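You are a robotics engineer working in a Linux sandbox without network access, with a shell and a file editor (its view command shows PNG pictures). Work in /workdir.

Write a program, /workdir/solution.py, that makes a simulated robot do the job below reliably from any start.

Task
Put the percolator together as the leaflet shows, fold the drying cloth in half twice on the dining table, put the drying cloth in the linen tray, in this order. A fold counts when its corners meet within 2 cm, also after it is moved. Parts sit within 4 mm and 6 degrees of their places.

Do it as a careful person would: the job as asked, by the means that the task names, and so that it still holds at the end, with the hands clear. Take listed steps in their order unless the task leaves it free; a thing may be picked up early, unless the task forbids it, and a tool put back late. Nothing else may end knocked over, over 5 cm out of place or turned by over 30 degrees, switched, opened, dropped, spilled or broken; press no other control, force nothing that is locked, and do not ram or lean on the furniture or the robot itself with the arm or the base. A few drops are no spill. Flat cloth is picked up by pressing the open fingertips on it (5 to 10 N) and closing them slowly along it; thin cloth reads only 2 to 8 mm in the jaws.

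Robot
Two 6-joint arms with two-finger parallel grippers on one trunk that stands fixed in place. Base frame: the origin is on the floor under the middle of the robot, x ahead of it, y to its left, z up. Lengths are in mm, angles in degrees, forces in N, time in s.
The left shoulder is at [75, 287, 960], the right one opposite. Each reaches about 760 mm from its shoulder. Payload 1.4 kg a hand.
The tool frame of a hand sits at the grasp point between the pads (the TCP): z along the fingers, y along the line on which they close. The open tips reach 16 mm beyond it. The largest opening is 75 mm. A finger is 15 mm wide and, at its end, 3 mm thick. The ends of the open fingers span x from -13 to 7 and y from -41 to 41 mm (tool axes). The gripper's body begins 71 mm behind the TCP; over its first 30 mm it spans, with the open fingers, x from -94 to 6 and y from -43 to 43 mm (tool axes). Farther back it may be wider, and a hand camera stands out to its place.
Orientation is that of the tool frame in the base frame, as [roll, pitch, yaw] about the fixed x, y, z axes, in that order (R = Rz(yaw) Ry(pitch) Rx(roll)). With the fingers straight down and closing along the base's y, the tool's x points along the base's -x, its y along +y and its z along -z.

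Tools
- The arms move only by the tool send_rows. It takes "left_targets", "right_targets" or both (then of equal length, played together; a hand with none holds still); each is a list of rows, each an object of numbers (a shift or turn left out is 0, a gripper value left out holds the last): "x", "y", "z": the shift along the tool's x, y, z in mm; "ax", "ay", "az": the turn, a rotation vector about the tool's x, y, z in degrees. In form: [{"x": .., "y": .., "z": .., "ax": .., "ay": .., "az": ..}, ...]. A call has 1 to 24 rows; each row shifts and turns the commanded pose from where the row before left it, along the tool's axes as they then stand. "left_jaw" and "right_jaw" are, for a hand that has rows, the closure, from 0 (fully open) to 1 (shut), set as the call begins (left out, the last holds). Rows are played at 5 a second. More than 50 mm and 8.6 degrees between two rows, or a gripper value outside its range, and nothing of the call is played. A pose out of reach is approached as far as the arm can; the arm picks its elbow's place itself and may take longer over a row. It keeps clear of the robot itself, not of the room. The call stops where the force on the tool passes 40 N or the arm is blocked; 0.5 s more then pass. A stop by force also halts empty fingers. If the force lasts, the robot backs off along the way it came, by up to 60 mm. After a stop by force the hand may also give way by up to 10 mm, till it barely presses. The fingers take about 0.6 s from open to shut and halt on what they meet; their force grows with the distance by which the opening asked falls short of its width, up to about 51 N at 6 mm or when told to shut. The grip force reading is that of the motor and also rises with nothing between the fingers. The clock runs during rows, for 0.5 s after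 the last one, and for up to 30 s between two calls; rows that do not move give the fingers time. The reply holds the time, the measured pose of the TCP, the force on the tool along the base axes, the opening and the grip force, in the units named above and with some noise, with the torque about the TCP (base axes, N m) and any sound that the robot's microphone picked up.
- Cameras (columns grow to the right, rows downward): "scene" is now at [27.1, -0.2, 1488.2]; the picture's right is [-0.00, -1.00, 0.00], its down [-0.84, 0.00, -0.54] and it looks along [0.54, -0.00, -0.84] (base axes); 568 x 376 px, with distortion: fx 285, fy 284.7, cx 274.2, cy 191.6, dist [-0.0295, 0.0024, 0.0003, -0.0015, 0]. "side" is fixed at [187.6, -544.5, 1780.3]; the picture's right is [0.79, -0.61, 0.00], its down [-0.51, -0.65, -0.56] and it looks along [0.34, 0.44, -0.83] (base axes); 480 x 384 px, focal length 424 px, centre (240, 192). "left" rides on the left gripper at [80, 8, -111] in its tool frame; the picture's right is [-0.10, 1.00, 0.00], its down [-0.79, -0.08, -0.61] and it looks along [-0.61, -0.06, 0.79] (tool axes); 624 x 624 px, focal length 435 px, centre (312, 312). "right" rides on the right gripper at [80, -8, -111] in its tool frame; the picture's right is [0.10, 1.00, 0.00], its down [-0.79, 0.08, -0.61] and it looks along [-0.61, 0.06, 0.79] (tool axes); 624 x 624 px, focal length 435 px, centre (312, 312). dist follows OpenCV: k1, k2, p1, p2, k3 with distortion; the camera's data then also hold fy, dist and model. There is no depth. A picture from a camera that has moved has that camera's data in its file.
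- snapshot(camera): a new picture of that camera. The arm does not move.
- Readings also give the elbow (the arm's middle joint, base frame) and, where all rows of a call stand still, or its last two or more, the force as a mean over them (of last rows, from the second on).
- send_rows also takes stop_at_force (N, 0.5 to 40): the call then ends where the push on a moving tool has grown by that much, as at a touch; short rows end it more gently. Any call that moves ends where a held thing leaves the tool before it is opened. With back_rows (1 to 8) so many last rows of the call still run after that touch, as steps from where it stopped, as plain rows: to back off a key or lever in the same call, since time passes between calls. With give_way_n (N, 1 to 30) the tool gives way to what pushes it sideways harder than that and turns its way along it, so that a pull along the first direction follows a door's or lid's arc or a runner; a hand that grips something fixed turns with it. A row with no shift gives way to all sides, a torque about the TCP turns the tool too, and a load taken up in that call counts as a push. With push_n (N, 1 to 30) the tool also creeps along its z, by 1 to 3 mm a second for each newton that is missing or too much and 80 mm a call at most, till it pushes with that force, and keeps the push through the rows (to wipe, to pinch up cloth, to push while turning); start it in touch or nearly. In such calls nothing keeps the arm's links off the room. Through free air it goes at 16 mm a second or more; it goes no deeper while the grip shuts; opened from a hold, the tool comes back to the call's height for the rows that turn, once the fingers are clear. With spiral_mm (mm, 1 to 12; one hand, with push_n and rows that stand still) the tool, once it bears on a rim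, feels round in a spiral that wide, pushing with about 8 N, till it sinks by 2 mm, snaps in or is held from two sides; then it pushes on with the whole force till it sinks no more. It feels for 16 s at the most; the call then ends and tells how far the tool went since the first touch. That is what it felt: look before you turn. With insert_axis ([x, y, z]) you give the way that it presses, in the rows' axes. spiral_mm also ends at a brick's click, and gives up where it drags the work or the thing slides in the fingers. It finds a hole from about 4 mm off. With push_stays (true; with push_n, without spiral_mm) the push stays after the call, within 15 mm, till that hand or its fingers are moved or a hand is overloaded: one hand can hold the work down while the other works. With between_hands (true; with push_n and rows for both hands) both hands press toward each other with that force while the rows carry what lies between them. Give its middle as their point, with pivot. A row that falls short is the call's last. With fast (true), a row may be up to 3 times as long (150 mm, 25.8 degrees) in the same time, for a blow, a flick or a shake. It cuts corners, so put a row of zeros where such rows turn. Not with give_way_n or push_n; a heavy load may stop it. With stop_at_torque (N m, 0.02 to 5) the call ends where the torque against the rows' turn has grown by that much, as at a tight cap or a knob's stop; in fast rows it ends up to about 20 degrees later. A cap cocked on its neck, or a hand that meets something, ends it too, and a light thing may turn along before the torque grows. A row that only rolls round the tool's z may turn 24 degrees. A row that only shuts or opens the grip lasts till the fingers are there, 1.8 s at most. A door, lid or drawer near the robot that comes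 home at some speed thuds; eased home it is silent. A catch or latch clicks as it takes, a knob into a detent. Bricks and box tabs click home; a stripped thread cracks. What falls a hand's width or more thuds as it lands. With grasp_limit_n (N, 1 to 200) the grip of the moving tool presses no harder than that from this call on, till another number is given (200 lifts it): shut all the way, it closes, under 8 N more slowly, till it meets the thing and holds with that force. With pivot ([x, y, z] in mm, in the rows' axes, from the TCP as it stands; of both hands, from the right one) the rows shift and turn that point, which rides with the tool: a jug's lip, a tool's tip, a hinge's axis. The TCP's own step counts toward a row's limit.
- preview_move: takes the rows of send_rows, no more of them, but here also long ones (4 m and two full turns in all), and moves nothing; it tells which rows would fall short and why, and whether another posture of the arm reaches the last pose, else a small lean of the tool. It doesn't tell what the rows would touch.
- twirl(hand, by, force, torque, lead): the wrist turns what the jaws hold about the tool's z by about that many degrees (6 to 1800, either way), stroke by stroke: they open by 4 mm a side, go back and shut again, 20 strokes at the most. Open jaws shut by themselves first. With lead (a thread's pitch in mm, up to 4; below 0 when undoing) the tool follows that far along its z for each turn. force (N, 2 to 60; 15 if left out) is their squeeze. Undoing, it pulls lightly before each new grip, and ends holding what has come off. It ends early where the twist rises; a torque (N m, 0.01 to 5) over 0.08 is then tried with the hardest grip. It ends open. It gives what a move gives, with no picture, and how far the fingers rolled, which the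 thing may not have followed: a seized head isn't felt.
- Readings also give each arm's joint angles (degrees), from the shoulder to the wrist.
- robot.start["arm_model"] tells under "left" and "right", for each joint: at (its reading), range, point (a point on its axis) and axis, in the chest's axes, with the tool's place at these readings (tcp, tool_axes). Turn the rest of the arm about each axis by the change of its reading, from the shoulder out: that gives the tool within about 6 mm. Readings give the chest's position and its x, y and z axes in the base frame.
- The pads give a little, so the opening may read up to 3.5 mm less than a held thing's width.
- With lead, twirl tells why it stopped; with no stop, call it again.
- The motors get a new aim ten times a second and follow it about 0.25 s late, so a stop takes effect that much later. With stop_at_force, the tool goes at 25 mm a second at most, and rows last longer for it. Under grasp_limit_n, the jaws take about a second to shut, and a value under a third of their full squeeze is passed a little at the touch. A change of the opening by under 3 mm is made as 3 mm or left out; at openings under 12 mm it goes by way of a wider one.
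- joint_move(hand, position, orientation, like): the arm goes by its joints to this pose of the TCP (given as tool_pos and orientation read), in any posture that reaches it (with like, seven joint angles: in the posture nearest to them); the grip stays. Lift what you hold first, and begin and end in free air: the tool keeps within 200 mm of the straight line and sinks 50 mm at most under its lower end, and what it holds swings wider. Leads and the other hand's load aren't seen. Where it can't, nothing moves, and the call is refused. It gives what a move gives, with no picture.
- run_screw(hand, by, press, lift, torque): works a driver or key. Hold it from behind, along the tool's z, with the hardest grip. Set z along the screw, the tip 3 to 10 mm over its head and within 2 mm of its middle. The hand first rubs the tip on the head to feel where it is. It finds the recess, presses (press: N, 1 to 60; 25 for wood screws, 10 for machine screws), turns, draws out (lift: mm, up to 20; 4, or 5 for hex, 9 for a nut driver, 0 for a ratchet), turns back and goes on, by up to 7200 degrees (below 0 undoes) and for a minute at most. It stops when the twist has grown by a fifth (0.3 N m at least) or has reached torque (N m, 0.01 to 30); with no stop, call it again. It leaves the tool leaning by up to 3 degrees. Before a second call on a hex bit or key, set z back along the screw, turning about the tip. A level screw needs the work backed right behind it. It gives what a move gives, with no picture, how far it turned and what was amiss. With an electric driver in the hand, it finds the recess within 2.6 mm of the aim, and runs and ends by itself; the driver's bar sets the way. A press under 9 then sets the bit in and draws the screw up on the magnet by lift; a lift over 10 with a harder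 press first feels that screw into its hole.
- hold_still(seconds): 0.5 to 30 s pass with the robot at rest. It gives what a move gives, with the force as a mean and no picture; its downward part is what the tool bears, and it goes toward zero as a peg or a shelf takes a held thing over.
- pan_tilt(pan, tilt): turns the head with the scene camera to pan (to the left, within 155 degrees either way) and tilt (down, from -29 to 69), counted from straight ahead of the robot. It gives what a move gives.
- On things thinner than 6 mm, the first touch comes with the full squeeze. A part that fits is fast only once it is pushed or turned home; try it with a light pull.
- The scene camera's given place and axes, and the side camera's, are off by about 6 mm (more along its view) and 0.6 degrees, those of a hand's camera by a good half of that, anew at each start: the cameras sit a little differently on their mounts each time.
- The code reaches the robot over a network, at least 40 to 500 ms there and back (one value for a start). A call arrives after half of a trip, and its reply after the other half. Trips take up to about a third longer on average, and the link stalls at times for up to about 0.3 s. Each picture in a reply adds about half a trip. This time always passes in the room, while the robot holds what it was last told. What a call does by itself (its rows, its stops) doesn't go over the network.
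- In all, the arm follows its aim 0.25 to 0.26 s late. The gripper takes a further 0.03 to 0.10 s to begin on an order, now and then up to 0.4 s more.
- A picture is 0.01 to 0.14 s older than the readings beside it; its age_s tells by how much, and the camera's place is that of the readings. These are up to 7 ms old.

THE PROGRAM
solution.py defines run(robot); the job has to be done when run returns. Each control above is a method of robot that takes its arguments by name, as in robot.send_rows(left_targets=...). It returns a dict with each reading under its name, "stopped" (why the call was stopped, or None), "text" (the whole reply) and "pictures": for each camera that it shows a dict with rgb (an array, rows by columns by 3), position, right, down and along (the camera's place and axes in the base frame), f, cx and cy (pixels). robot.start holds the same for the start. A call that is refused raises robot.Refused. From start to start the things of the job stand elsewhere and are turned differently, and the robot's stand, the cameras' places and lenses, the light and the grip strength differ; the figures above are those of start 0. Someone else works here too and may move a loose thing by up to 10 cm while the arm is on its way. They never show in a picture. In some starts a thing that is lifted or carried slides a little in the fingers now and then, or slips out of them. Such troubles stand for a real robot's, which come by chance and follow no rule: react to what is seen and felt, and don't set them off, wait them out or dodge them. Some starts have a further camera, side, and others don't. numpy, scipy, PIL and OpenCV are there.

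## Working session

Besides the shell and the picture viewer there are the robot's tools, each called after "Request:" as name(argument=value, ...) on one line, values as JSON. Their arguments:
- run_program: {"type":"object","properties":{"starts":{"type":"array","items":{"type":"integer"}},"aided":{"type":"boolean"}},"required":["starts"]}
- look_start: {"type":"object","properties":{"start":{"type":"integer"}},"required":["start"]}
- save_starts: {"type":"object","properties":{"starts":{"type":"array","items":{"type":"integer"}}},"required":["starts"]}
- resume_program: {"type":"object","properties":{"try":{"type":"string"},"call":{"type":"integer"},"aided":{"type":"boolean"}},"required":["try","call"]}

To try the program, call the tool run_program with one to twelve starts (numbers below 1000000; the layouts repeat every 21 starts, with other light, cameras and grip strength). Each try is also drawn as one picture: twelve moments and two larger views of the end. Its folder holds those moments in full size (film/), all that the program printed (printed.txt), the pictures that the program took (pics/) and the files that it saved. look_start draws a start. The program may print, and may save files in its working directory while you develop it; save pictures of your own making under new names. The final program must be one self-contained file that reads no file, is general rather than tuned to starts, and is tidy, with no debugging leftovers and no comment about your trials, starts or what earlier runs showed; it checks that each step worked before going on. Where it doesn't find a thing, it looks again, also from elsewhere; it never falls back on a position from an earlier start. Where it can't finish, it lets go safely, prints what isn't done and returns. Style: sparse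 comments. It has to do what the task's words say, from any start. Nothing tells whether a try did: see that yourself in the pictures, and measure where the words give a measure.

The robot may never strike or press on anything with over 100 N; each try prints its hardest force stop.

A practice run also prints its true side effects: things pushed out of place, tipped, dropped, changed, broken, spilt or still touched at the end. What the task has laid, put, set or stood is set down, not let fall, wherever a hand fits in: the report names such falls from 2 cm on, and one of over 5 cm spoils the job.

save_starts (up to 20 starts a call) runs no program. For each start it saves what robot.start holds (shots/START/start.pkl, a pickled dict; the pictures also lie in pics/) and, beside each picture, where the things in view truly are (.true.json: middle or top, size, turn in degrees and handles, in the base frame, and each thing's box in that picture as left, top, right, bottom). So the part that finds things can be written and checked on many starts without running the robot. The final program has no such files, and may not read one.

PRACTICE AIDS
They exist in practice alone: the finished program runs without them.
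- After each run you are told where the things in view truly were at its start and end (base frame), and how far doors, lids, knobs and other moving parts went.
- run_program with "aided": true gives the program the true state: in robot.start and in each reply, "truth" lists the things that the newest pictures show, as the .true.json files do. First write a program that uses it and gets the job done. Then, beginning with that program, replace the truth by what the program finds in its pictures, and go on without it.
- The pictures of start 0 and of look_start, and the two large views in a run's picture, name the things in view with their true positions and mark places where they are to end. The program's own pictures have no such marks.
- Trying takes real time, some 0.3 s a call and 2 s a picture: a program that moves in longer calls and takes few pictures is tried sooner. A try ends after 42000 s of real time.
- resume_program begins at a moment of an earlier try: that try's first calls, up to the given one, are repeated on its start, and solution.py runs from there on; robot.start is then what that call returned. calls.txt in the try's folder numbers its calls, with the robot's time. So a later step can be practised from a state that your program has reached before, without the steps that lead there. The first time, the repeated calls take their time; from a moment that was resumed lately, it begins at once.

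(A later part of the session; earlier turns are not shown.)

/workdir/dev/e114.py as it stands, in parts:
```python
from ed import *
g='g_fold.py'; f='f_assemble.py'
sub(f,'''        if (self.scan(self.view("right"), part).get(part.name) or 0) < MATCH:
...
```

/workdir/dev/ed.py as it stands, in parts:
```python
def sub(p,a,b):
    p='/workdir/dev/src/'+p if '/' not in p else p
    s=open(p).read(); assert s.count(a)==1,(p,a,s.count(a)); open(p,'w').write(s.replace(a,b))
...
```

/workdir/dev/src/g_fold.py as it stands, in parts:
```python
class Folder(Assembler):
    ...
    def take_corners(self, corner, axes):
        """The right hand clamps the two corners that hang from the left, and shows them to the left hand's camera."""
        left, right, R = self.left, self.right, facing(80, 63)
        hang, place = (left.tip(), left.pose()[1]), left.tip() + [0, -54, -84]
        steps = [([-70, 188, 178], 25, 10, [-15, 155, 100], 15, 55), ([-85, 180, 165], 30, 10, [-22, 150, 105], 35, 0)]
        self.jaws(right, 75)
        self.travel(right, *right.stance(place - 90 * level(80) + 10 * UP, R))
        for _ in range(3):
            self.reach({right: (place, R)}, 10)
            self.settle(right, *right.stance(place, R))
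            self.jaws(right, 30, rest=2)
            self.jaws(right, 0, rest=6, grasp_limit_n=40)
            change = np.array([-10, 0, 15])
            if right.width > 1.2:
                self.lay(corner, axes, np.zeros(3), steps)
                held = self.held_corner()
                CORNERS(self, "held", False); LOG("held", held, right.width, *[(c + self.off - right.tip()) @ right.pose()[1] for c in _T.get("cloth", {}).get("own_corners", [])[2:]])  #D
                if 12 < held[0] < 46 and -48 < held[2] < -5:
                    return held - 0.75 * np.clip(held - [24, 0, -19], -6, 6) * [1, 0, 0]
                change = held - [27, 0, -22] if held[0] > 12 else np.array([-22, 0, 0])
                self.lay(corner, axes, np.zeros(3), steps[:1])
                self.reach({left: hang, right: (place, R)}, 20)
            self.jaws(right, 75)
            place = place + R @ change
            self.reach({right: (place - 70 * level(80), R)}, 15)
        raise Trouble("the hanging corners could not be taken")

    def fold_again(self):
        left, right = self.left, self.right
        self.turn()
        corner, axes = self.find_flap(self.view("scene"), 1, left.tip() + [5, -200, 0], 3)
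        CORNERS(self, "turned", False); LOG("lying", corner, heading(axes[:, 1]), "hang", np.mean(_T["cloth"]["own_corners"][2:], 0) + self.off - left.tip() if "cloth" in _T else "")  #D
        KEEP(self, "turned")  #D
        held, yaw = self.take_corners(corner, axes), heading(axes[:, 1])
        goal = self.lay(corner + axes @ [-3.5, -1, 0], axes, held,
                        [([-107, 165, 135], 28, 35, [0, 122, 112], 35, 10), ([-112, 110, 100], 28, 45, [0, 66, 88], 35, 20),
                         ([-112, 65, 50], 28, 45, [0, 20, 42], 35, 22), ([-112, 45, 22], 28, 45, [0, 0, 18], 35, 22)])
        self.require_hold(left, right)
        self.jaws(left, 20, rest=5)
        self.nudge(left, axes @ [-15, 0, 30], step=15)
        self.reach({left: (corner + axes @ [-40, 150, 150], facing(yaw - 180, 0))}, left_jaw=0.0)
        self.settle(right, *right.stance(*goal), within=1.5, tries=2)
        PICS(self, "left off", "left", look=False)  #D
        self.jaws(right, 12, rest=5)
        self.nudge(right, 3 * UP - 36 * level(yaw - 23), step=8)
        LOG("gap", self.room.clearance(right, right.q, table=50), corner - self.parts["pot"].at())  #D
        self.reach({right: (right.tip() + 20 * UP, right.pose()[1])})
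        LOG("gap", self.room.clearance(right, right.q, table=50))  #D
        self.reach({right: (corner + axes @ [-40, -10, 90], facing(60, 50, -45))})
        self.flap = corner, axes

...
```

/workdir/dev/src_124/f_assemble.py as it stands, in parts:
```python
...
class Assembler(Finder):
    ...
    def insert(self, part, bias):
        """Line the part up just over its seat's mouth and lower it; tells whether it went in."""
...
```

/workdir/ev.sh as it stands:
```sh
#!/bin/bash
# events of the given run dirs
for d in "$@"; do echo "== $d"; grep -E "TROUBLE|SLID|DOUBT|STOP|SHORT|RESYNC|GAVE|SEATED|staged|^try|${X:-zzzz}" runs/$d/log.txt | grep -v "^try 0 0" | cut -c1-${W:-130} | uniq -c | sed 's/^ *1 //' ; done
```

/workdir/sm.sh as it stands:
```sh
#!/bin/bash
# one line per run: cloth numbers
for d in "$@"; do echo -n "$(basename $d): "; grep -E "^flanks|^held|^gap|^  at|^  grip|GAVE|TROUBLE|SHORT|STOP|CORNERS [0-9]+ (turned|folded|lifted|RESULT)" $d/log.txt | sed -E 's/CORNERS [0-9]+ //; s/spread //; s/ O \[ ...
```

```bash
cd /workdir && for d in runs/113_* runs/119_* runs/124_*; do if grep -q "turned spread" $d/log.txt; then echo -n "${d: -3} "; grep -E "^pinch (left|right)|^pinched|CORNERS [0-9]+ (strip|turned)" $d/log.txt | tail -5 | sed -E 's/^pinch (l|r)[a-z]* ([0-9]+)\S* (\S+) (\S+).*/\1 \2 \3 \4/; s/CORNERS [0-9]+ strip spread [0-9]+ O (\[[^]]*\]) rel \[(\[[^]]*\]).*43 (\[[^]]*\]) L (\[[^]]*\]) \S+ R.*/strip \1 \2 \3 \4/; s/CORNERS [0-9]+ turned spread [0-9]+ O \[[^]]*\] rel \[(\[[^]]*\]).*/T \1/; s/\.0//g; s/  */ /g' | tr '\n' '|'; echo; fi; done
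```

```text
137 l 156 0 -5|r 148 0 0|pinched [-0.77 1.78 -1.29] 2.2 [-0.24 0.21 -06] 2.2|strip [ 467. -208. 3.] [-4, -8, -2] [-5, -4, -2] [348. 145. 9.]|T [-5, -7, -2]|
138 l 156 0 0|r 156 0 -5|pinched [ 35 -0.88 -1.21] 2 [-0.69 0.66 -2.45] 2.3|strip [470. -43. 3.] [0, -5, -2] [-7, -5, -2] [344. 310. 9.]|T [0, -5, -2]|
139 l 156 0 -10|r 156 0 -10|pinched [ 1.61 0.3 -1.34] 2.2 [ 0.4 -0.22 1.59] 2.2|strip [ 467. -255. 3.] [-6, -8, -2] [-5, -4, -2] [347. 96. 9.]|T [-7, -7, -2]|
140 l 156 0 0|r 148 0 -5|pinched [ 1.22 0.11 -1.67] 1.9 [-1.69 -19 -04] 2.1|strip [ 472. -158. 4.] [-2, -6, -3] [-9, -4, -1] [347. 193. 11.]|T [-3, -6, -3]|
141 l 156 0 -5|r 156 0 -5|pinched [-1.3 0.74 -2.78] 2.1 [-4.12 -0.66 -0.12] 2.1|strip [ 464. -249. 1.] [-16, -8, 0] [-4, -6, -2] [347. 108. 7.]|T [-16, -8, 0]|
142 l 156 0 0|r 156 0 -10|pinched [-2.67 1.11 -36] 2.1 [-2.5 -1.28 0.48] 2.1|strip [ 499. -182. 3.] [-4, -6, -2] [-8, -2, -3] [372. 173. 8.]|T [-5, -6, -2]|
143 l 156 0 0|r 148 0 -5|pinched [ 1.27 -11 -2.54] 2 [-37 0.73 -0.88] 2|strip [ 530. -132. 3.] [-1, -6, -2] [-5, -3, -2] [409. 221. 7.]|T [-2, -6, -2]|
145 l 156 0 -5|r 156 0 0|pinched [-14 -0.8 -1.29] 2 [-1.14 -1.2 -0.72] 2|strip [ 517. -237. 3.] [-5, -7, -2] [-3, -3, -2] [395. 115. 7.]|T [-5, -6, -2]|
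148 l 156 0 0|r 156 0 0|pinched [ 01 -05 -1.91] 2.2 [-0.63 0.63 -1.62] 2|strip [ 518. -144. 3.] [-3, -6, -2] [-3, -5, -2] [397. 211. 7.]|T [-3, -6, -2]|
149 l 156 0 0|r 156 0 0|pinched [ 1.82 0.1 -2.25] 2.2 [-0.79 -0.65 -0.34] 2.2|strip [ 471. -155. 3.] [-4, -7, -2] [-5, -5, -2] [346. 197. 8.]|T [-5, -6, -2]|
150 l 156 0 0|r 156 0 -5|pinched [ 0.43 0.2 -1.28] 2.1 [-1.51 07 -0.45] 2.1|strip [471. -98. 3.] [-5, -8, -2] [-4, -5, -2] [348. 254. 9.]|T [-6, -7, -2]|
151 l 156 0 0|r 156 0 0|pinched [-2.17 0.68 -1.44] 2.1 [-2.65 -1.5 -03] 2.1|strip [ 468. -167. 3.] [-5, -7, -2] [-5, -4, -2] [345. 187. 9.]|T [-6, -6, -2]|
152 l 156 0 0|r 156 0 0|pinched [-1.25 -0.19 -1.44] 2.1 [-0.6 0.6 0.54] 2|strip [ 466. -103. 3.] [-5, -7, -2] [-3, -7, -2] [346. 249. 9.]|T [-5, -6, -2]|
153 l 156 0 0|r 156 0 -10|pinched [ 3.2 0.45 -2.59] 2 [1.48 1.67 0.59] 2.2|strip [ 481. -125. 3.] [-7, -5, -2] [-5, -5, -2] [360. 228. 8.]|T [-7, -5, -2]|
155 l 156 0 0|r 148 0 -5|pinched [-1.77 0.64 -1.15] 2.1 [-1.31 2.32 0.8 ] 2.1|strip [ 496. -177. 3.] [-4, -6, -2] [-5, -5, -2] [369. 176. 9.]|T [-4, -6, -2]|
156 l 156 0 0|r 156 0 -10|pinched [-0.36 03 -1.61] 2.3 [-3.67 -0.26 0.82] 2.3|strip [ 471. -119. 3.] [-3, -7, -2] [-3, -2, -8] [345. 233. 8.]|T [-4, -7, -2]|
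157 l 156 0 0|r 156 0 -10|pinched [-0.6 04 -1.87] 2.2 [-25 0.27 1.93] 2.2|strip [472. -55. 4.] [-3, -6, -3] [-5, -2, -2] [345. 296. 7.]|T [-3, -6, -2]|
158 l 156 0 -5|r 148 0 0|pinched [ 07 1.44 -1.94] 2.1 [-1.83 0.8 -0.81] 2.1|strip [ 469. -206. 3.] [-6, -6, -2] [-5, -5, -2] [347. 148. 7.]|T [-6, -6, -2]|
159 l 156 0 0|r 156 0 -5|pinched [ 1.47 -0.12 -1.68] 2.2 [-1.57 0.78 -2.73] 2.2|strip [463. -49. 3.] [0, -4, -2] [-6, -4, -2] [348. 308. 8.]|T [0, -5, -2]|
160 l 156 0 -10|r 148 0 -5|pinched [ 0.45 -0.14 -0.74] 2.1 [-0.29 0. 0.66] 2.1|strip [ 467. -255. 3.] [-5, -7, -2] [-3, -4, -2] [348. 97. 10.]|T [-7, -7, -2]|
161 l 156 0 0|r 156 0 -10|pinched [-0.19 16 -1.59] 2 [-0.61 0.6 0.32] 2|strip [ 472. -158. 3.] [-7, -7, -2] [-8, -4, -4] [347. 192. 10.]|T [-8, -6, -2]|
162 l 156 0 0|r 156 0 -5|pinched [-2.41 1.21 -2.64] 2.1 [-2.72 -19 0.11] 2.1|strip [ 463. -249. 1.] [-12, -8, 0] [-5, -7, -2] [347. 111. 9.]|T [-14, -6, 0]|
163 l 156 0 0|r 148 0 -5|pinched [-0.79 0.39 -2.41] 2.1 [-2.21 0.69 -0.22] 2.1|strip [ 495. -186. 3.] [-4, -5, -2] [-7, -2, -2] [370. 168. 9.]|T [-5, -4, -2]|
164 l 156 0 0|r 148 0 -5|pinched [ 0.64 -0.23 -1.64] 1.9 [-38 0.13 -1.87] 1.9|strip [ 509. -132. 3.] [-3, -7, -2] [-2, -3, -2] [389. 222. 9.]|T [-3, -6, -2]|
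165 l 156 0 0|r 156 0 0|pinched [-0.18 1.75 -3.34] 2.2 [-2.11 -0.52 -0.36] 2.2|strip [ 471. -213. 2.] [-10, -7, -1] [-5, -7, -2] [345. 139. 13.]|T [-11, -5, -1]|
166 l 156 0 -5|r 156 0 0|pinched [-05 1.35 -14] 1.9 [-18 09 -0.94] 1.9|strip [ 520. -230. 3.] [-4, -7, -2] [-3, -4, -2] [398. 124. 6.]|T [-4, -7, -2]|
167 l 156 0 0|r 156 0 0|pinched [-0.31 -06 -1.99] 2.1 [-2.64 -0.8 -0.7 ] 2.1|strip [ 499. -216. 3.] [-6, -7, -2] [-4, -4, -2] [378. 137. 8.]|T [-6, -6, -2]|
168 l 156 0 0|r 156 0 0|pinched [ 0.78 -08 -2.25] 2.1 [-2.9 0.59 -1.5 ] 2.1|strip [ 507. -140. 4.] [-3, -7, -3] [-5, -4, -2] [387. 213. 8.]|T [-3, -6, -3]|
169 l 156 0 0|r 156 0 0|pinched [-0.45 -0.99 -1.57] 2 [-1.44 -0.15 -1.62] 2|strip [ 520. -143. 3.] [-4, -6, -2] [-2, -6, -2] [400. 213. 6.]|T [-4, -6, -2]|
```

```bash
cd /workdir/dev && cat > /tmp/e.py <<'EOF'
import sys
sys.path.insert(0,'/workdir/dev')
from ed import *
sub('g_fold.py','return held - 0.75 * np.clip(held - [24, 0, -19], -6, 6) * [1, 0, 0]','return held - 0.5 * np.clip(held - [24, 0, -19], -9, 9)')
sub('g_fold.py','[-3.5, -1, 0]','[-7, -1, 0]')
EOF
python3 /tmp/e.py; python3 build.py
```

```text
2252 lines
```

Request:
run_program(starts=[170,171,172,173,174,175,176,177,178,179,181,183], aided=true)

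```text
start 170: the program ran to its end; ended at 536 s after 367 calls; force stops 0; side effects: none; picture: runs/125_start170/film.png
truly, at the start (base frame, mm): coffee pot middle [456.0, -267.0, 807.0], turned -1.0 degrees; pump stem middle [338.0, -400.0, 815.0], turned 165.0 degrees; copper spring middle [645.0, -360.0, 760.0], turned 36.0 degrees; coffee filter cup middle [234.0, -426.0, 770.0], turned -76.0 degrees; spreader plate middle [266.0, -219.0, 757.0], turned 1.0 degrees; coffee pot lid middle [470.0, -401.0, 773.0], turned -155.0 degrees; amber knob middle [236.0, -337.0, 765.0], turned 2.0 degrees; drying cloth middle [375.0, 41.0, 751.0], its own corners [[226.0, -164.0, 751.0], [508.0, -166.0, 751.0], [517.0, 237.0, 751.0], [235.0, 239.0, 751.0]], 100% lying open; dining table top [471.0, 30.0, 750.0], turned -90.0 degrees; linen tray top [417.0, 411.0, 757.0], turned -99.0 degrees; leaflet middle [666.0, 38.0, 883.0], turned -87.0 degrees
truly, at the end (base frame, mm): coffee pot middle [456.0, -267.0, 807.0], turned -1.0 degrees; pump stem middle [459.0, -267.0, 819.0], turned -171.0 degrees; copper spring middle [459.0, -266.0, 815.0], turned 46.0 degrees; coffee filter cup middle [459.0, -266.0, 845.0], turned -8.0 degrees; spreader plate middle [459.0, -267.0, 872.0], turned -45.0 degrees; coffee pot lid middle [457.0, -266.0, 881.0], turned -136.0 degrees; amber knob middle [457.0, -266.0, 910.0], turned 81.0 degrees; drying cloth middle [409.0, 432.0, 762.0], its own corners [[518.0, 477.0, 758.0], [509.0, 483.0, 760.0], [510.0, 478.0, 761.0], [510.0, 482.0, 762.0]], 27% lying open; dining table top [471.0, 30.0, 750.0], turned -90.0 degrees; linen tray top [417.0, 411.0, 757.0], turned -99.0 degrees; linen tray middle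 [417.0, 411.0, 765.0], turned -99.0 degrees
Done.

start 171: the program ran to its end; ended at 481 s after 352 calls; force stops 0; side effects: none; picture: runs/125_start171/film.png
truly, at the start (base frame, mm): coffee pot middle [438.0, -211.0, 807.0], turned -1.0 degrees; pump stem middle [419.0, -343.0, 815.0], turned 17.0 degrees; copper spring middle [367.0, -132.0, 760.0], turned 58.0 degrees; coffee filter cup middle [307.0, -347.0, 770.0], turned -134.0 degrees; spreader plate middle [263.0, -163.0, 757.0], turned 56.0 degrees; coffee pot lid middle [620.0, -271.0, 773.0], turned -24.0 degrees; amber knob middle [297.0, -271.0, 765.0], turned -108.0 degrees; drying cloth middle [425.0, 91.0, 751.0], its own corners [[276.0, -114.0, 751.0], [558.0, -116.0, 751.0], [567.0, 287.0, 751.0], [285.0, 289.0, 751.0]], 100% lying open; dining table top [521.0, 80.0, 750.0], turned -90.0 degrees; linen tray top [541.0, 474.0, 757.0], turned -89.0 degrees
truly, at the end (base frame, mm): coffee pot middle [438.0, -211.0, 807.0], turned -1.0 degrees; pump stem middle [440.0, -210.0, 819.0], turned 38.0 degrees; copper spring middle [440.0, -210.0, 815.0], turned 37.0 degrees; coffee filter cup middle [440.0, -209.0, 845.0], turned -110.0 degrees; spreader plate middle [440.0, -209.0, 872.0], turned 16.0 degrees; coffee pot lid middle [439.0, -211.0, 881.0], turned -14.0 degrees; amber knob middle [439.0, -211.0, 910.0], turned -62.0 degrees; drying cloth middle [535.0, 489.0, 762.0], its own corners [[636.0, 548.0, 758.0], [632.0, 550.0, 760.0], [633.0, 547.0, 761.0], [627.0, 552.0, 763.0]], 27% lying open; dining table top [521.0, 80.0, 750.0], turned -90.0 degrees; linen tray top [541.0, 474.0, 757.0], turned -89.0 degrees; linen tray middle [541.0, 474.0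, 765.0], turned -89.0 degrees
Done.

start 172: the program ran to its end; ended at 478 s after 330 calls; force stops 0; side effects: none; picture: runs/125_start172/film.png
truly, at the start (base frame, mm): coffee pot middle [443.0, -278.0, 807.0], turned 8.0 degrees; pump stem middle [507.0, -398.0, 815.0], turned -179.0 degrees; copper spring middle [290.0, -318.0, 760.0], turned 38.0 degrees; coffee filter cup middle [314.0, -401.0, 770.0], turned -95.0 degrees; spreader plate middle [288.0, -234.0, 757.0], turned 104.0 degrees; coffee pot lid middle [664.0, -326.0, 773.0], turned -96.0 degrees; amber knob middle [641.0, -231.0, 765.0], turned 152.0 degrees; drying cloth middle [458.0, 44.0, 751.0], its own corners [[315.0, -164.0, 751.0], [595.0, -158.0, 751.0], [595.0, 243.0, 751.0], [314.0, 239.0, 751.0]], 100% lying open; dining table top [521.0, 30.0, 750.0], turned -90.0 degrees; linen tray top [436.0, 393.0, 757.0], turned -105.0 degrees; linen tray middle [436.0, 393.0, 765.0], turned -105.0 degrees
truly, at the end (base frame, mm): coffee pot middle [443.0, -278.0, 807.0], turned 8.0 degrees; pump stem middle [445.0, -279.0, 819.0], turned -164.0 degrees; copper spring middle [445.0, -278.0, 815.0], turned 74.0 degrees; coffee filter cup middle [445.0, -279.0, 845.0], turned -70.0 degrees; spreader plate middle [446.0, -279.0, 872.0], turned 70.0 degrees; coffee pot lid middle [445.0, -278.0, 881.0], turned -91.0 degrees; amber knob middle [445.0, -279.0, 910.0], turned 169.0 degrees; drying cloth middle [430.0, 407.0, 762.0], its own corners [[537.0, 439.0, 758.0], [532.0, 443.0, 760.0], [537.0, 448.0, 761.0], [536.0, 450.0, 762.0]], 27% lying open; dining table top [521.0, 30.0, 750.0], turned -90.0 degrees; linen tray top [436.0, 393.0, 757.0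], turned -105.0 degrees; linen tray middle [436.0, 393.0, 765.0], turned -105.0 degrees
Done.

start 173: the program ran to its end; ended at 617 s after 428 calls; force stops 0; side effects: none; picture: runs/125_start173/film.png
truly, at the start (base frame, mm): coffee pot middle [438.0, -215.0, 807.0], turned -6.0 degrees; pump stem middle [495.0, -369.0, 815.0], turned -104.0 degrees; copper spring middle [374.0, -349.0, 760.0], turned -15.0 degrees; coffee filter cup middle [296.0, -333.0, 770.0], turned -115.0 degrees; spreader plate middle [278.0, -228.0, 757.0], turned -151.0 degrees; coffee pot lid middle [723.0, -226.0, 773.0], turned -28.0 degrees; amber knob middle [619.0, -134.0, 765.0], turned -70.0 degrees; drying cloth middle [411.0, 92.0, 751.0], its own corners [[243.0, -97.0, 751.0], [523.0, -127.0, 751.0], [571.0, 273.0, 751.0], [291.0, 303.0, 751.0]], 100% lying open; dining table top [521.0, 80.0, 750.0], turned -90.0 degrees; linen tray top [425.0, 466.0, 757.0], turned -83.0 degrees
truly, at the end (base frame, mm): coffee pot middle [439.0, -215.0, 807.0], turned -6.0 degrees; pump stem middle [440.0, -214.0, 819.0], turned -84.0 degrees; copper spring middle [441.0, -215.0, 815.0], turned 16.0 degrees; coffee filter cup middle [441.0, -214.0, 845.0], turned -82.0 degrees; spreader plate middle [441.0, -215.0, 872.0], turned 144.0 degrees; coffee pot lid middle [442.0, -215.0, 885.0], turned -30.0 degrees; amber knob middle [439.0, -215.0, 914.0], turned -89.0 degrees; drying cloth middle [419.0, 476.0, 762.0], its own corners [[523.0, 532.0, 758.0], [515.0, 535.0, 760.0], [519.0, 532.0, 760.0], [513.0, 538.0, 762.0]], 26% lying open; dining table top [521.0, 80.0, 750.0], turned -90.0 degrees; linen tray top [425.0, 466.0, 757.0], turned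 -83.0 degrees; linen tray middle [425.0, 466.0, 765.0], turned -83.0 degrees
Done.

start 174: the program ran to its end; ended at 525 s after 357 calls; force stops 0; side effects: none; picture: runs/125_start174/film.png
truly, at the start (base frame, mm): coffee pot middle [487.0, -236.0, 807.0], turned 3.0 degrees; pump stem middle [512.0, -406.0, 815.0], turned 93.0 degrees; copper spring middle [496.0, -329.0, 760.0], turned 169.0 degrees; coffee filter cup middle [375.0, -390.0, 770.0], turned 106.0 degrees; spreader plate middle [342.0, -212.0, 757.0], turned 168.0 degrees; coffee pot lid middle [645.0, -381.0, 773.0], turned 155.0 degrees; amber knob middle [322.0, -305.0, 765.0], turned 36.0 degrees; drying cloth middle [475.0, 41.0, 751.0], its own corners [[326.0, -164.0, 751.0], [608.0, -166.0, 751.0], [617.0, 237.0, 751.0], [335.0, 239.0, 751.0]], 100% lying open; dining table top [571.0, 30.0, 750.0], turned -90.0 degrees; linen tray top [556.0, 380.0, 757.0], turned -96.0 degrees
truly, at the end (base frame, mm): coffee pot middle [487.0, -236.0, 807.0], turned 3.0 degrees; pump stem middle [489.0, -237.0, 819.0], turned 114.0 degrees; copper spring middle [489.0, -237.0, 815.0], turned 164.0 degrees; coffee filter cup middle [489.0, -237.0, 845.0], turned 131.0 degrees; spreader plate middle [489.0, -237.0, 872.0], turned 122.0 degrees; coffee pot lid middle [489.0, -236.0, 881.0], turned 172.0 degrees; amber knob middle [489.0, -236.0, 910.0], turned 46.0 degrees; drying cloth middle [551.0, 401.0, 763.0], its own corners [[657.0, 448.0, 758.0], [645.0, 458.0, 760.0], [645.0, 458.0, 761.0], [648.0, 460.0, 763.0]], 26% lying open; dining table top [571.0, 30.0, 750.0], turned -90.0 degrees; linen tray top [556.0, 380.0, 757.0], turned -96.0 degrees
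Done.

start 175: the program ran to its end; ended at 900 s after 565 calls; force stops 0; side effects: perc lid on the floor; picture: runs/125_start175/film.png
truly, at the start (base frame, mm): coffee pot middle [507.0, -241.0, 807.0], turned 8.0 degrees; pump stem middle [419.0, -374.0, 815.0], turned -141.0 degrees; copper spring middle [511.0, -331.0, 760.0], turned -95.0 degrees; coffee filter cup middle [290.0, -418.0, 770.0], turned 31.0 degrees; spreader plate middle [337.0, -225.0, 757.0], turned -59.0 degrees; coffee pot lid middle [678.0, -346.0, 773.0], turned -96.0 degrees; amber knob middle [310.0, -342.0, 765.0], turned -154.0 degrees; drying cloth middle [425.0, 41.0, 751.0], its own corners [[276.0, -164.0, 751.0], [558.0, -166.0, 751.0], [567.0, 237.0, 751.0], [285.0, 239.0, 751.0]], 100% lying open; dining table top [521.0, 30.0, 750.0], turned -90.0 degrees; linen tray top [513.0, 429.0, 757.0], turned -82.0 degrees
truly, at the end (base frame, mm): coffee pot middle [494.0, -242.0, 807.0], turned 7.0 degrees; pump stem middle [496.0, -241.0, 819.0], turned -116.0 degrees; copper spring middle [496.0, -242.0, 815.0], turned -111.0 degrees; coffee filter cup middle [496.0, -241.0, 845.0], turned 66.0 degrees; spreader plate middle [496.0, -241.0, 872.0], turned -87.0 degrees; coffee pot lid middle [818.0, -556.0, 49.0], turned 122.0 degrees; amber knob middle [310.0, -342.0, 765.0], turned -154.0 degrees; drying cloth middle [425.0, 41.0, 751.0], its own corners [[276.0, -164.0, 751.0], [558.0, -166.0, 751.0], [567.0, 237.0, 751.0], [285.0, 239.0, 751.0]], 100% lying open; dining table top [521.0, 30.0, 750.0], turned -90.0 degrees; linen tray top [513.0, 429.0, 757.0], turned -82.0 degrees; linen tray middle [513.0, 429.0, 765.0], turned -82.0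 degrees
Stopped: the lid is not in its place. Not done: put the percolator together; fold the cloth twice; put the cloth in the tray.

start 176: the program ran to its end; ended at 530 s after 355 calls; force stops 0; side effects: none; picture: runs/125_start176/film.png
truly, at the start (base frame, mm): coffee pot middle [490.0, -292.0, 807.0], turned 0.0 degrees; pump stem middle [509.0, -425.0, 815.0], turned -64.0 degrees; copper spring middle [624.0, -312.0, 760.0], turned 56.0 degrees; coffee filter cup middle [337.0, -428.0, 770.0], turned -3.0 degrees; spreader plate middle [353.0, -271.0, 757.0], turned -86.0 degrees; coffee pot lid middle [744.0, -415.0, 773.0], turned -176.0 degrees; amber knob middle [342.0, -354.0, 765.0], turned -100.0 degrees; drying cloth middle [452.0, -20.0, 751.0], its own corners [[303.0, -224.0, 751.0], [584.0, -227.0, 751.0], [595.0, 175.0, 751.0], [313.0, 179.0, 751.0]], 100% lying open; dining table top [571.0, -20.0, 750.0], turned -90.0 degrees; linen tray top [471.0, 368.0, 757.0], turned -84.0 degrees
truly, at the end (base frame, mm): coffee pot middle [498.0, -292.0, 807.0], turned 0.0 degrees; pump stem middle [500.0, -293.0, 819.0], turned -48.0 degrees; copper spring middle [501.0, -293.0, 815.0], turned 127.0 degrees; coffee filter cup middle [500.0, -292.0, 845.0], turned 23.0 degrees; spreader plate middle [501.0, -293.0, 872.0], turned 168.0 degrees; coffee pot lid middle [499.0, -292.0, 881.0], turned -165.0 degrees; amber knob middle [499.0, -292.0, 910.0], turned -88.0 degrees; drying cloth middle [463.0, 386.0, 762.0], its own corners [[556.0, 454.0, 758.0], [546.0, 458.0, 760.0], [556.0, 454.0, 761.0], [555.0, 457.0, 762.0]], 27% lying open; dining table top [571.0, -20.0, 750.0], turned -90.0 degrees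; linen tray top [471.0, 368.0, 757.0], turned -84.0 degrees; linen tray middle [471.0, 368.0, 765.0], turned -84.0 degrees
Done.

start 177: the program ran to its end; ended at 563 s after 367 calls; force stops 0; side effects: none; picture: runs/125_start177/film.png
truly, at the start (base frame, mm): coffee pot middle [454.0, -232.0, 807.0], turned 1.0 degrees; pump stem middle [410.0, -376.0, 815.0], turned -79.0 degrees; copper spring middle [705.0, -376.0, 760.0], turned 97.0 degrees; coffee filter cup middle [659.0, -264.0, 770.0], turned -146.0 degrees; spreader plate middle [306.0, -292.0, 757.0], turned -115.0 degrees; coffee pot lid middle [537.0, -380.0, 773.0], turned -87.0 degrees; amber knob middle [322.0, -377.0, 765.0], turned -147.0 degrees; drying cloth middle [451.0, 44.0, 751.0], its own corners [[290.0, -150.0, 751.0], [570.0, -171.0, 751.0], [605.0, 230.0, 751.0], [325.0, 251.0, 751.0]], 100% lying open; dining table top [521.0, 30.0, 750.0], turned -90.0 degrees; linen tray top [528.0, 390.0, 757.0], turned -79.0 degrees
truly, at the end (base frame, mm): coffee pot middle [454.0, -232.0, 807.0], turned 1.0 degrees; pump stem middle [457.0, -232.0, 819.0], turned -54.0 degrees; coffee filter cup middle [457.0, -232.0, 845.0], turned -170.0 degrees; spreader plate middle [457.0, -232.0, 872.0], turned -100.0 degrees; coffee pot lid middle [457.0, -232.0, 881.0], turned -67.0 degrees; amber knob middle [457.0, -232.0, 910.0], turned -121.0 degrees; drying cloth middle [518.0, 392.0, 763.0], its own corners [[623.0, 448.0, 758.0], [606.0, 456.0, 759.0], [606.0, 455.0, 761.0], [603.0, 465.0, 761.0]], 27% lying open; dining table top [521.0, 30.0, 750.0], turned -90.0 degrees; linen tray top [528.0, 390.0, 757.0], turned -79.0 degrees; linen tray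 middle [528.0, 390.0, 765.0], turned -79.0 degrees
Done.

start 178: the program ran to its end; ended at 610 s after 342 calls; force stops 0; side effects: none; picture: runs/125_start178/film.png
truly, at the start (base frame, mm): coffee pot middle [439.0, -165.0, 807.0], turned 0.0 degrees; pump stem middle [533.0, -307.0, 815.0], turned -88.0 degrees; copper spring middle [610.0, -173.0, 760.0], turned -75.0 degrees; coffee filter cup middle [391.0, -300.0, 770.0], turned 173.0 degrees; spreader plate middle [302.0, -123.0, 757.0], turned -76.0 degrees; coffee pot lid middle [706.0, -254.0, 773.0], turned 8.0 degrees; amber knob middle [279.0, -277.0, 765.0], turned -35.0 degrees; drying cloth middle [429.0, 120.0, 751.0], its own corners [[288.0, -89.0, 751.0], [569.0, -82.0, 751.0], [564.0, 321.0, 751.0], [283.0, 313.0, 751.0]], 100% lying open; dining table top [521.0, 130.0, 750.0], turned -90.0 degrees; linen tray top [520.0, 511.0, 757.0], turned -93.0 degrees
truly, at the end (base frame, mm): coffee pot middle [439.0, -165.0, 807.0], turned 0.0 degrees; pump stem middle [441.0, -165.0, 819.0], turned -67.0 degrees; copper spring middle [441.0, -166.0, 815.0], turned -81.0 degrees; coffee filter cup middle [441.0, -165.0, 845.0], turned -167.0 degrees; spreader plate middle [442.0, -165.0, 872.0], turned -112.0 degrees; coffee pot lid middle [441.0, -165.0, 881.0], turned 23.0 degrees; amber knob middle [441.0, -165.0, 910.0], turned -51.0 degrees; drying cloth middle [518.0, 530.0, 762.0], its own corners [[620.0, 586.0, 758.0], [611.0, 590.0, 760.0], [611.0, 589.0, 761.0], [612.0, 592.0, 763.0]], 27% lying open; dining table top [521.0, 130.0, 750.0], turned -90.0 degrees; linen tray top [520.0, 511.0, 757.0], turned -93.0 degrees; linen tray middle [520.0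, 511.0, 765.0], turned -93.0 degrees
Done.

start 179: the program ran to its end; ended at 550 s after 338 calls; force stops 0; side effects: none; picture: runs/125_start179/film.png
truly, at the start (base frame, mm): coffee pot middle [409.0, -320.0, 807.0], turned 5.0 degrees; pump stem middle [387.0, -435.0, 815.0], turned -87.0 degrees; copper spring middle [530.0, -322.0, 760.0], turned -108.0 degrees; coffee filter cup middle [260.0, -467.0, 770.0], turned -25.0 degrees; spreader plate middle [255.0, -256.0, 757.0], turned -78.0 degrees; coffee pot lid middle [578.0, -406.0, 773.0], turned -170.0 degrees; amber knob middle [251.0, -361.0, 765.0], turned -64.0 degrees; drying cloth middle [401.0, -11.0, 751.0], its own corners [[270.0, -227.0, 751.0], [551.0, -206.0, 751.0], [525.0, 196.0, 751.0], [245.0, 174.0, 751.0]], 100% lying open; dining table top [471.0, -20.0, 750.0], turned -90.0 degrees; linen tray top [441.0, 362.0, 757.0], turned -91.0 degrees; linen tray middle [441.0, 362.0, 765.0], turned -91.0 degrees
truly, at the end (base frame, mm): coffee pot middle [409.0, -320.0, 807.0], turned 5.0 degrees; pump stem middle [413.0, -319.0, 819.0], turned -67.0 degrees; copper spring middle [412.0, -319.0, 815.0], turned -116.0 degrees; coffee filter cup middle [413.0, -320.0, 845.0], turned 22.0 degrees; spreader plate middle [413.0, -320.0, 872.0], turned -134.0 degrees; coffee pot lid middle [411.0, -319.0, 881.0], turned -161.0 degrees; amber knob middle [411.0, -320.0, 910.0], turned 1.0 degrees; drying cloth middle [439.0, 386.0, 762.0], its own corners [[535.0, 444.0, 758.0], [528.0, 447.0, 760.0], [545.0, 439.0, 758.0], [540.0, 446.0, 762.0]], 27% lying open; dining table top [471.0, -20.0, 750.0], turned -90.0 degrees; linen tray top [441.0, 362.0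, 757.0], turned -91.0 degrees; linen tray middle [441.0, 362.0, 765.0], turned -91.0 degrees
Done.

start 181: the program ran to its end; ended at 656 s after 350 calls; force stops 0; side effects: none; picture: runs/125_start181/film.png
truly, at the start (base frame, mm): coffee pot middle [439.0, -365.0, 807.0], turned 0.0 degrees; pump stem middle [422.0, -497.0, 815.0], turned -149.0 degrees; copper spring middle [591.0, -331.0, 760.0], turned -139.0 degrees; coffee filter cup middle [297.0, -524.0, 770.0], turned -81.0 degrees; spreader plate middle [298.0, -348.0, 757.0], turned -81.0 degrees; coffee pot lid middle [688.0, -450.0, 773.0], turned 131.0 degrees; amber knob middle [305.0, -447.0, 765.0], turned 81.0 degrees; drying cloth middle [438.0, -80.0, 751.0], its own corners [[284.0, -280.0, 751.0], [564.0, -290.0, 751.0], [586.0, 112.0, 751.0], [304.0, 122.0, 751.0]], 100% lying open; dining table top [521.0, -70.0, 750.0], turned -90.0 degrees; linen tray top [467.0, 276.0, 757.0], turned -96.0 degrees; linen tray middle [467.0, 276.0, 765.0], turned -96.0 degrees
truly, at the end (base frame, mm): coffee pot middle [439.0, -365.0, 807.0], turned 0.0 degrees; pump stem middle [441.0, -365.0, 819.0], turned -134.0 degrees; copper spring middle [440.0, -366.0, 815.0], turned 148.0 degrees; coffee filter cup middle [442.0, -366.0, 845.0], turned -47.0 degrees; spreader plate middle [442.0, -366.0, 872.0], turned -32.0 degrees; coffee pot lid middle [441.0, -366.0, 881.0], turned 135.0 degrees; amber knob middle [442.0, -366.0, 910.0], turned 102.0 degrees; drying cloth middle [458.0, 292.0, 762.0], its own corners [[566.0, 336.0, 758.0], [558.0, 342.0, 760.0], [561.0, 340.0, 761.0], [561.0, 343.0, 763.0]], 27% lying open; dining table top [521.0, -70.0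, 750.0], turned -90.0 degrees; linen tray top [467.0, 276.0, 757.0], turned -96.0 degrees
Done.

start 183: the program ran to its end; ended at 554 s after 373 calls; force stops 0; side effects: none; picture: runs/125_start183/film.png
truly, at the start (base frame, mm): coffee pot middle [435.0, -353.0, 807.0], turned 12.0 degrees; pump stem middle [692.0, -374.0, 815.0], turned 28.0 degrees; copper spring middle [301.0, -282.0, 760.0], turned 6.0 degrees; coffee filter cup middle [345.0, -510.0, 770.0], turned -155.0 degrees; spreader plate middle [282.0, -351.0, 757.0], turned 24.0 degrees; coffee pot lid middle [573.0, -501.0, 773.0], turned 179.0 degrees; amber knob middle [295.0, -421.0, 765.0], turned -81.0 degrees; drying cloth middle [457.0, -56.0, 751.0], its own corners [[312.0, -263.0, 751.0], [593.0, -261.0, 751.0], [596.0, 142.0, 751.0], [314.0, 140.0, 751.0]], 100% lying open; dining table top [521.0, -70.0, 750.0], turned -90.0 degrees; linen tray top [491.0, 305.0, 757.0], turned -108.0 degrees; linen tray middle [491.0, 305.0, 765.0], turned -108.0 degrees
truly, at the end (base frame, mm): coffee pot middle [435.0, -353.0, 807.0], turned 12.0 degrees; pump stem middle [437.0, -353.0, 819.0], turned 42.0 degrees; copper spring middle [438.0, -354.0, 815.0], turned -16.0 degrees; coffee filter cup middle [438.0, -354.0, 845.0], turned -127.0 degrees; spreader plate middle [437.0, -354.0, 872.0], turned 112.0 degrees; coffee pot lid middle [437.0, -354.0, 881.0], turned -168.0 degrees; amber knob middle [437.0, -354.0, 910.0], turned -61.0 degrees; drying cloth middle [478.0, 328.0, 763.0], its own corners [[590.0, 334.0, 758.0], [594.0, 350.0, 758.0], [594.0, 345.0, 759.0], [587.0, 358.0, 762.0]], 27% lying open; dining table top [521.0, -70.0, 750.0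], turned -90.0 degrees; linen tray top [491.0, 305.0, 757.0], turned -108.0 degrees
Done.
```

```bash
cd /workdir; ./sm.sh runs/125_start17{4,7,9} runs/125_start183; python3 dev/q26.py 125 | cut -c1-190; for s in 173 175; do ./ev.sh 125_start$s | head -40; done
```

```text
125_start174: STOP (right hand): the held thing left the tool|TROUBLE the right arm was stopped on its way: (right hand): the held thing left the tool|flanks [120 114 120 116] -0.04|turned [-14 -12 0]|held [28 0. -18] 2.5|gap 28|gap 29|folded 20 rel [[-13 -15 -1] [-1 1 2] [0 -5 4]]|at 49| grip 4.1|lifted 21|RESULT 16 rel [[12 -10 -2] [0 0 1] [3 2 3]]|

125_start177: flanks [120 115 118 116] 0.29|turned [-5 -6 -1]|held [24 0. -18] 2.7|gap 24|gap 25|folded 10 rel [[-4 -9 -1] [-3 1 2] [0 -5 3]]|at 33| grip 4.2|lifted 17|RESULT 26 rel [[17 -8 -1] [0 -1 2] [-3 9 2]]|

125_start179: flanks [120 115 120 116] -0.09|turned [-6 -7 -2]|held [23 0. -22] 2.6|gap 15|gap 16|folded 10 rel [[-5 -9 -1] [-3 -5 1] [1 -7 2]]|at 42| grip 4.1|lifted 11|RESULT 19 rel [[7 -3 -2] [17 -8 -2] [12 -1 2]]|

125_start183: STOP (right hand): the held thing left the tool|TROUBLE the right arm was stopped on its way: (right hand): the held thing left the tool|STOP (right hand): the held thing left the tool|TROUBLE the right arm was stopped on its way: (right hand): the held thing left the tool|flanks [121 113 118 116] -5.19|turned [-19 -7 0]|held [25 0. -18] 2.6|SHORT right joint 6 at its end 7.0 mm and 0.0 degrees)|gap 27|gap 25|folded 21 rel [[-18 -8 0] [-7 -3 3] [0 2 5]]|at 43| grip 3.6|lifted 26|RESULT 25 rel [[-4 -16 0] [0 -5 1] [-7 8 4]]|

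125_start170 turned [-6. -6.] fold [ -5. -10.  -6.  -1.  -5.  -8.] res [-5.4 -9.4 -4.9 -1.3 -0.9 -1.1] lyerr [-0.3  0.3] moved [-2.  3.] held [ 25.  -16.5]
125_start171 turned [-6. -7.] fold [ -6. -10.  -5.   0.  -1.  -1.] res [-2.3 -3.8 -3.1 -0.8  2.4  4.8] lyerr [ 0.1 -0.5] moved [0. 3.] held [ 28.5 -16.5]
125_start172 turned [-6. -7.] fold [ -5. -10.   4.  -3.   4.  -6.] res [-3.  -5.7  5.9 -4.   7.6 -2.6] lyerr [ 1.9 -0.2] moved [-1.  3.] held [ 28.5 -21. ]
125_start173 turned [-6. -6.] fold [-4. -9. -3. -3.  0. -6.] res [-4.5 -7.3 -3.7 -3.4  3.3  1.4] lyerr [0.1 1.7] moved [-2.  1.] held [ 24.5 -16. ]
125_start174 turned [-14. -12.] fold [-13. -15.  -1.   1.   0.  -5.] res [ -9.6 -12.3   0.    0.    2.1  -2.9] lyerr [2.8 3.1] moved [0. 5.] held [ 28. -18.]
125_start176 turned [-7. -6.] fold [ -6. -10.  -4.  -6.  -3.  -9.] res [-5.6 -9.2 -5.6 -9.2 -2.5 -8.7] lyerr [-1.5  0.2] moved [-1.  4.] held [ 26.  -21.5]
125_start177 turned [-5. -6.] fold [-4. -9. -3.  1.  0. -5.] res [-12.4 -14.1  -1.    0.3   9.5   0.4] lyerr [-0.6  1. ] moved [-1.  3.] held [ 24.  -18.5]
125_start178 turned [-3. -7.] fold [-3. -8. -5.  0. -3. -3.] res [-4. -9. -1. -0.  2. -1.] lyerr [0.9 2. ] moved [0. 2.] held [ 27.5 -16.5]
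125_start179 turned [-6. -7.] fold [-5. -9. -3. -5.  1. -7.] res [ -3.3  -6.8  -8.8 -16.6  -1.6 -11.9] lyerr [-0.8 -1.8] moved [-1.  2.] held [ 23.5 -22.5]
125_start181 turned [-7. -7.] fold [-5. -9. -3. -2.  0. -5.] res [-5.8 -8.2 -1.9 -3.1  1.1 -3. ] lyerr [0.6 2.2] moved [-1.  2.] held [ 24.5 -25.5]
125_start183 turned [-19.  -7.] fold [-18.  -8.  -7.  -3.   0.   2.] res [-16.5   0.1  -4.9  -1.2   6.1   8.7] lyerr [ 0.2 -1.1] moved [0. 0.] held [ 25.5 -18. ]
11 fold mean [-6.7 -9.7 -3.3 -1.9 -0.6 -4.8] sd [4.4 1.8 2.8 2.2 2.3 3. ]
res mean [-6.6 -7.8 -2.6 -3.6  2.6 -1.4] sd [4.2 3.7 3.6 4.9 3.6 5.4]
2 ['16.1/19.5', '15.2/18.4', '14.4/17.4', '14.3/16.7', '14.5/16.3', '15.0/16.3']
0 ['15.2/18.8', '14.3/17.7', '14.0/16.9', '14.1/16.4', '14.3/16.1', '15.0/16.3']
-2 ['14.5/18.4', '14.0/17.5', '14.1/16.8', '14.2/16.4', '14.6/16.3', '15.3/16.7']
-4 ['14.5/18.4', '14.2/17.5', '14.4/17.0', '14.6/16.7', '15.0/16.8', '15.8/17.4']
== 125_start173
SEATED stem [0.15 0.01 4.  ] [1.0, 0.0, 4.0] tilt 0
SLID [ 2.42 -0.07  0.11  0.    0.02] [ 1.59  0.11 -2.77  0.    0.09]
SEATED spring [ 1.02 -2.1  55.  ] [2.0, -2.0, 55.0] tilt 0
STOP stopped in row 4 (right hand): the held thing left the tool; the commanded pose is now the measured one
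TROUBLE the cup slipped out
SEATED cup [ 0.97  0.79 75.03] [2.0, 1.0, 75.0] tilt 0
SEATED plate [  1.21  -0.02 115.08] [3.0, 0.0, 115.0] tilt 0
SEATED lid [  1.21  -0.23 108.05] [2.0, 0.0, 108.0] tilt 0
DOUBT knob 0.0
TROUBLE the knob is not where it was
SHORT right hand out of reach, approached as far as the arm can: row 6 (row 6: the arm can't take that pose from this posture; sho
SLID [10.84  0.16  1.27  0.    0.01] [ 7.45  0.05  2.96 -0.   -0.01]
SLID [ 7.45  0.05  2.96 -0.   -0.01] [ 7.48  0.13  2.95  0.   -0.  ]
try 1 0
SLID [ 7.48  0.13  2.95  0.   -0.  ] [ 8.46  0.12  2.64  0.   -0.02]
try -1 0
SLID [ 8.46  0.12  2.64  0.   -0.02] [ 9.44  0.35  2.22 -0.   -0.03]
SLID [ 9.44  0.35  2.22 -0.   -0.03] [ 7.77  0.15  2.87 -0.01 -0.01]
SLID [ 7.77  0.15  2.87 -0.01 -0.01] [10.55  0.45  1.74  0.01 -0.07]
try 0 1
SLID [10.55  0.45  1.74  0.01 -0.07] [ 8.08  0.14  2.78 -0.01 -0.01]
SLID [ 8.08  0.14  2.78 -0.01 -0.01] [ 9.58  0.43  2.16  0.   -0.03]
SLID [ 9.58  0.43  2.16  0.   -0.03] [ 7.9   0.06  2.82 -0.   -0.01]
SLID [ 7.9   0.06  2.82 -0.   -0.01] [10.52  0.75  1.77  0.01 -0.07]
try 0 -1
SLID [10.52  0.75  1.77  0.01 -0.07] [ 7.94  0.15  2.85 -0.01 -0.01]
SEATED knob [  2.55   0.9  145.39] [0.0, 0.0, 147.0] tilt 5
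== 125_start175
try 1 0
try -1 0
try 0 1
try 0 -1
try 2 0
try -2 0
SLID [ 6.28 -0.27  0.85 -0.   -0.  ] [ 6.41 -0.28 10.5  -0.    0.06]
SLID [ 6.41 -0.28 10.5  -0.    0.06] [ 6.59 -0.32 19.3  -0.    0.25]
SLID [ 6.59 -0.32 19.3  -0.    0.25] [ 2.4  -0.6   0.8  -0.    0.17]
try 1 1
SEATED stem [1.78 0.37 4.01] [3.0, 0.0, 4.0] tilt 0
SEATED spring [ 1.42 -0.96 55.  ] [3.0, -1.0, 55.0] tilt 0
SEATED cup [-0.11  0.66 75.02] [1.0, 1.0, 75.0] tilt 0
SEATED plate [  0.57   0.13 115.14] [2.0, 1.0, 115.0] tilt 0
STOP stopped in row 8 (right hand): the held thing left the tool; the commanded pose is now the measured one
TROUBLE the right arm was stopped on its way: stopped in row 8 (right hand): the held thing left the tool; the commanded pose is n
      9 TROUBLE the lid was not found
GAVE UP the lid is not in its place
```

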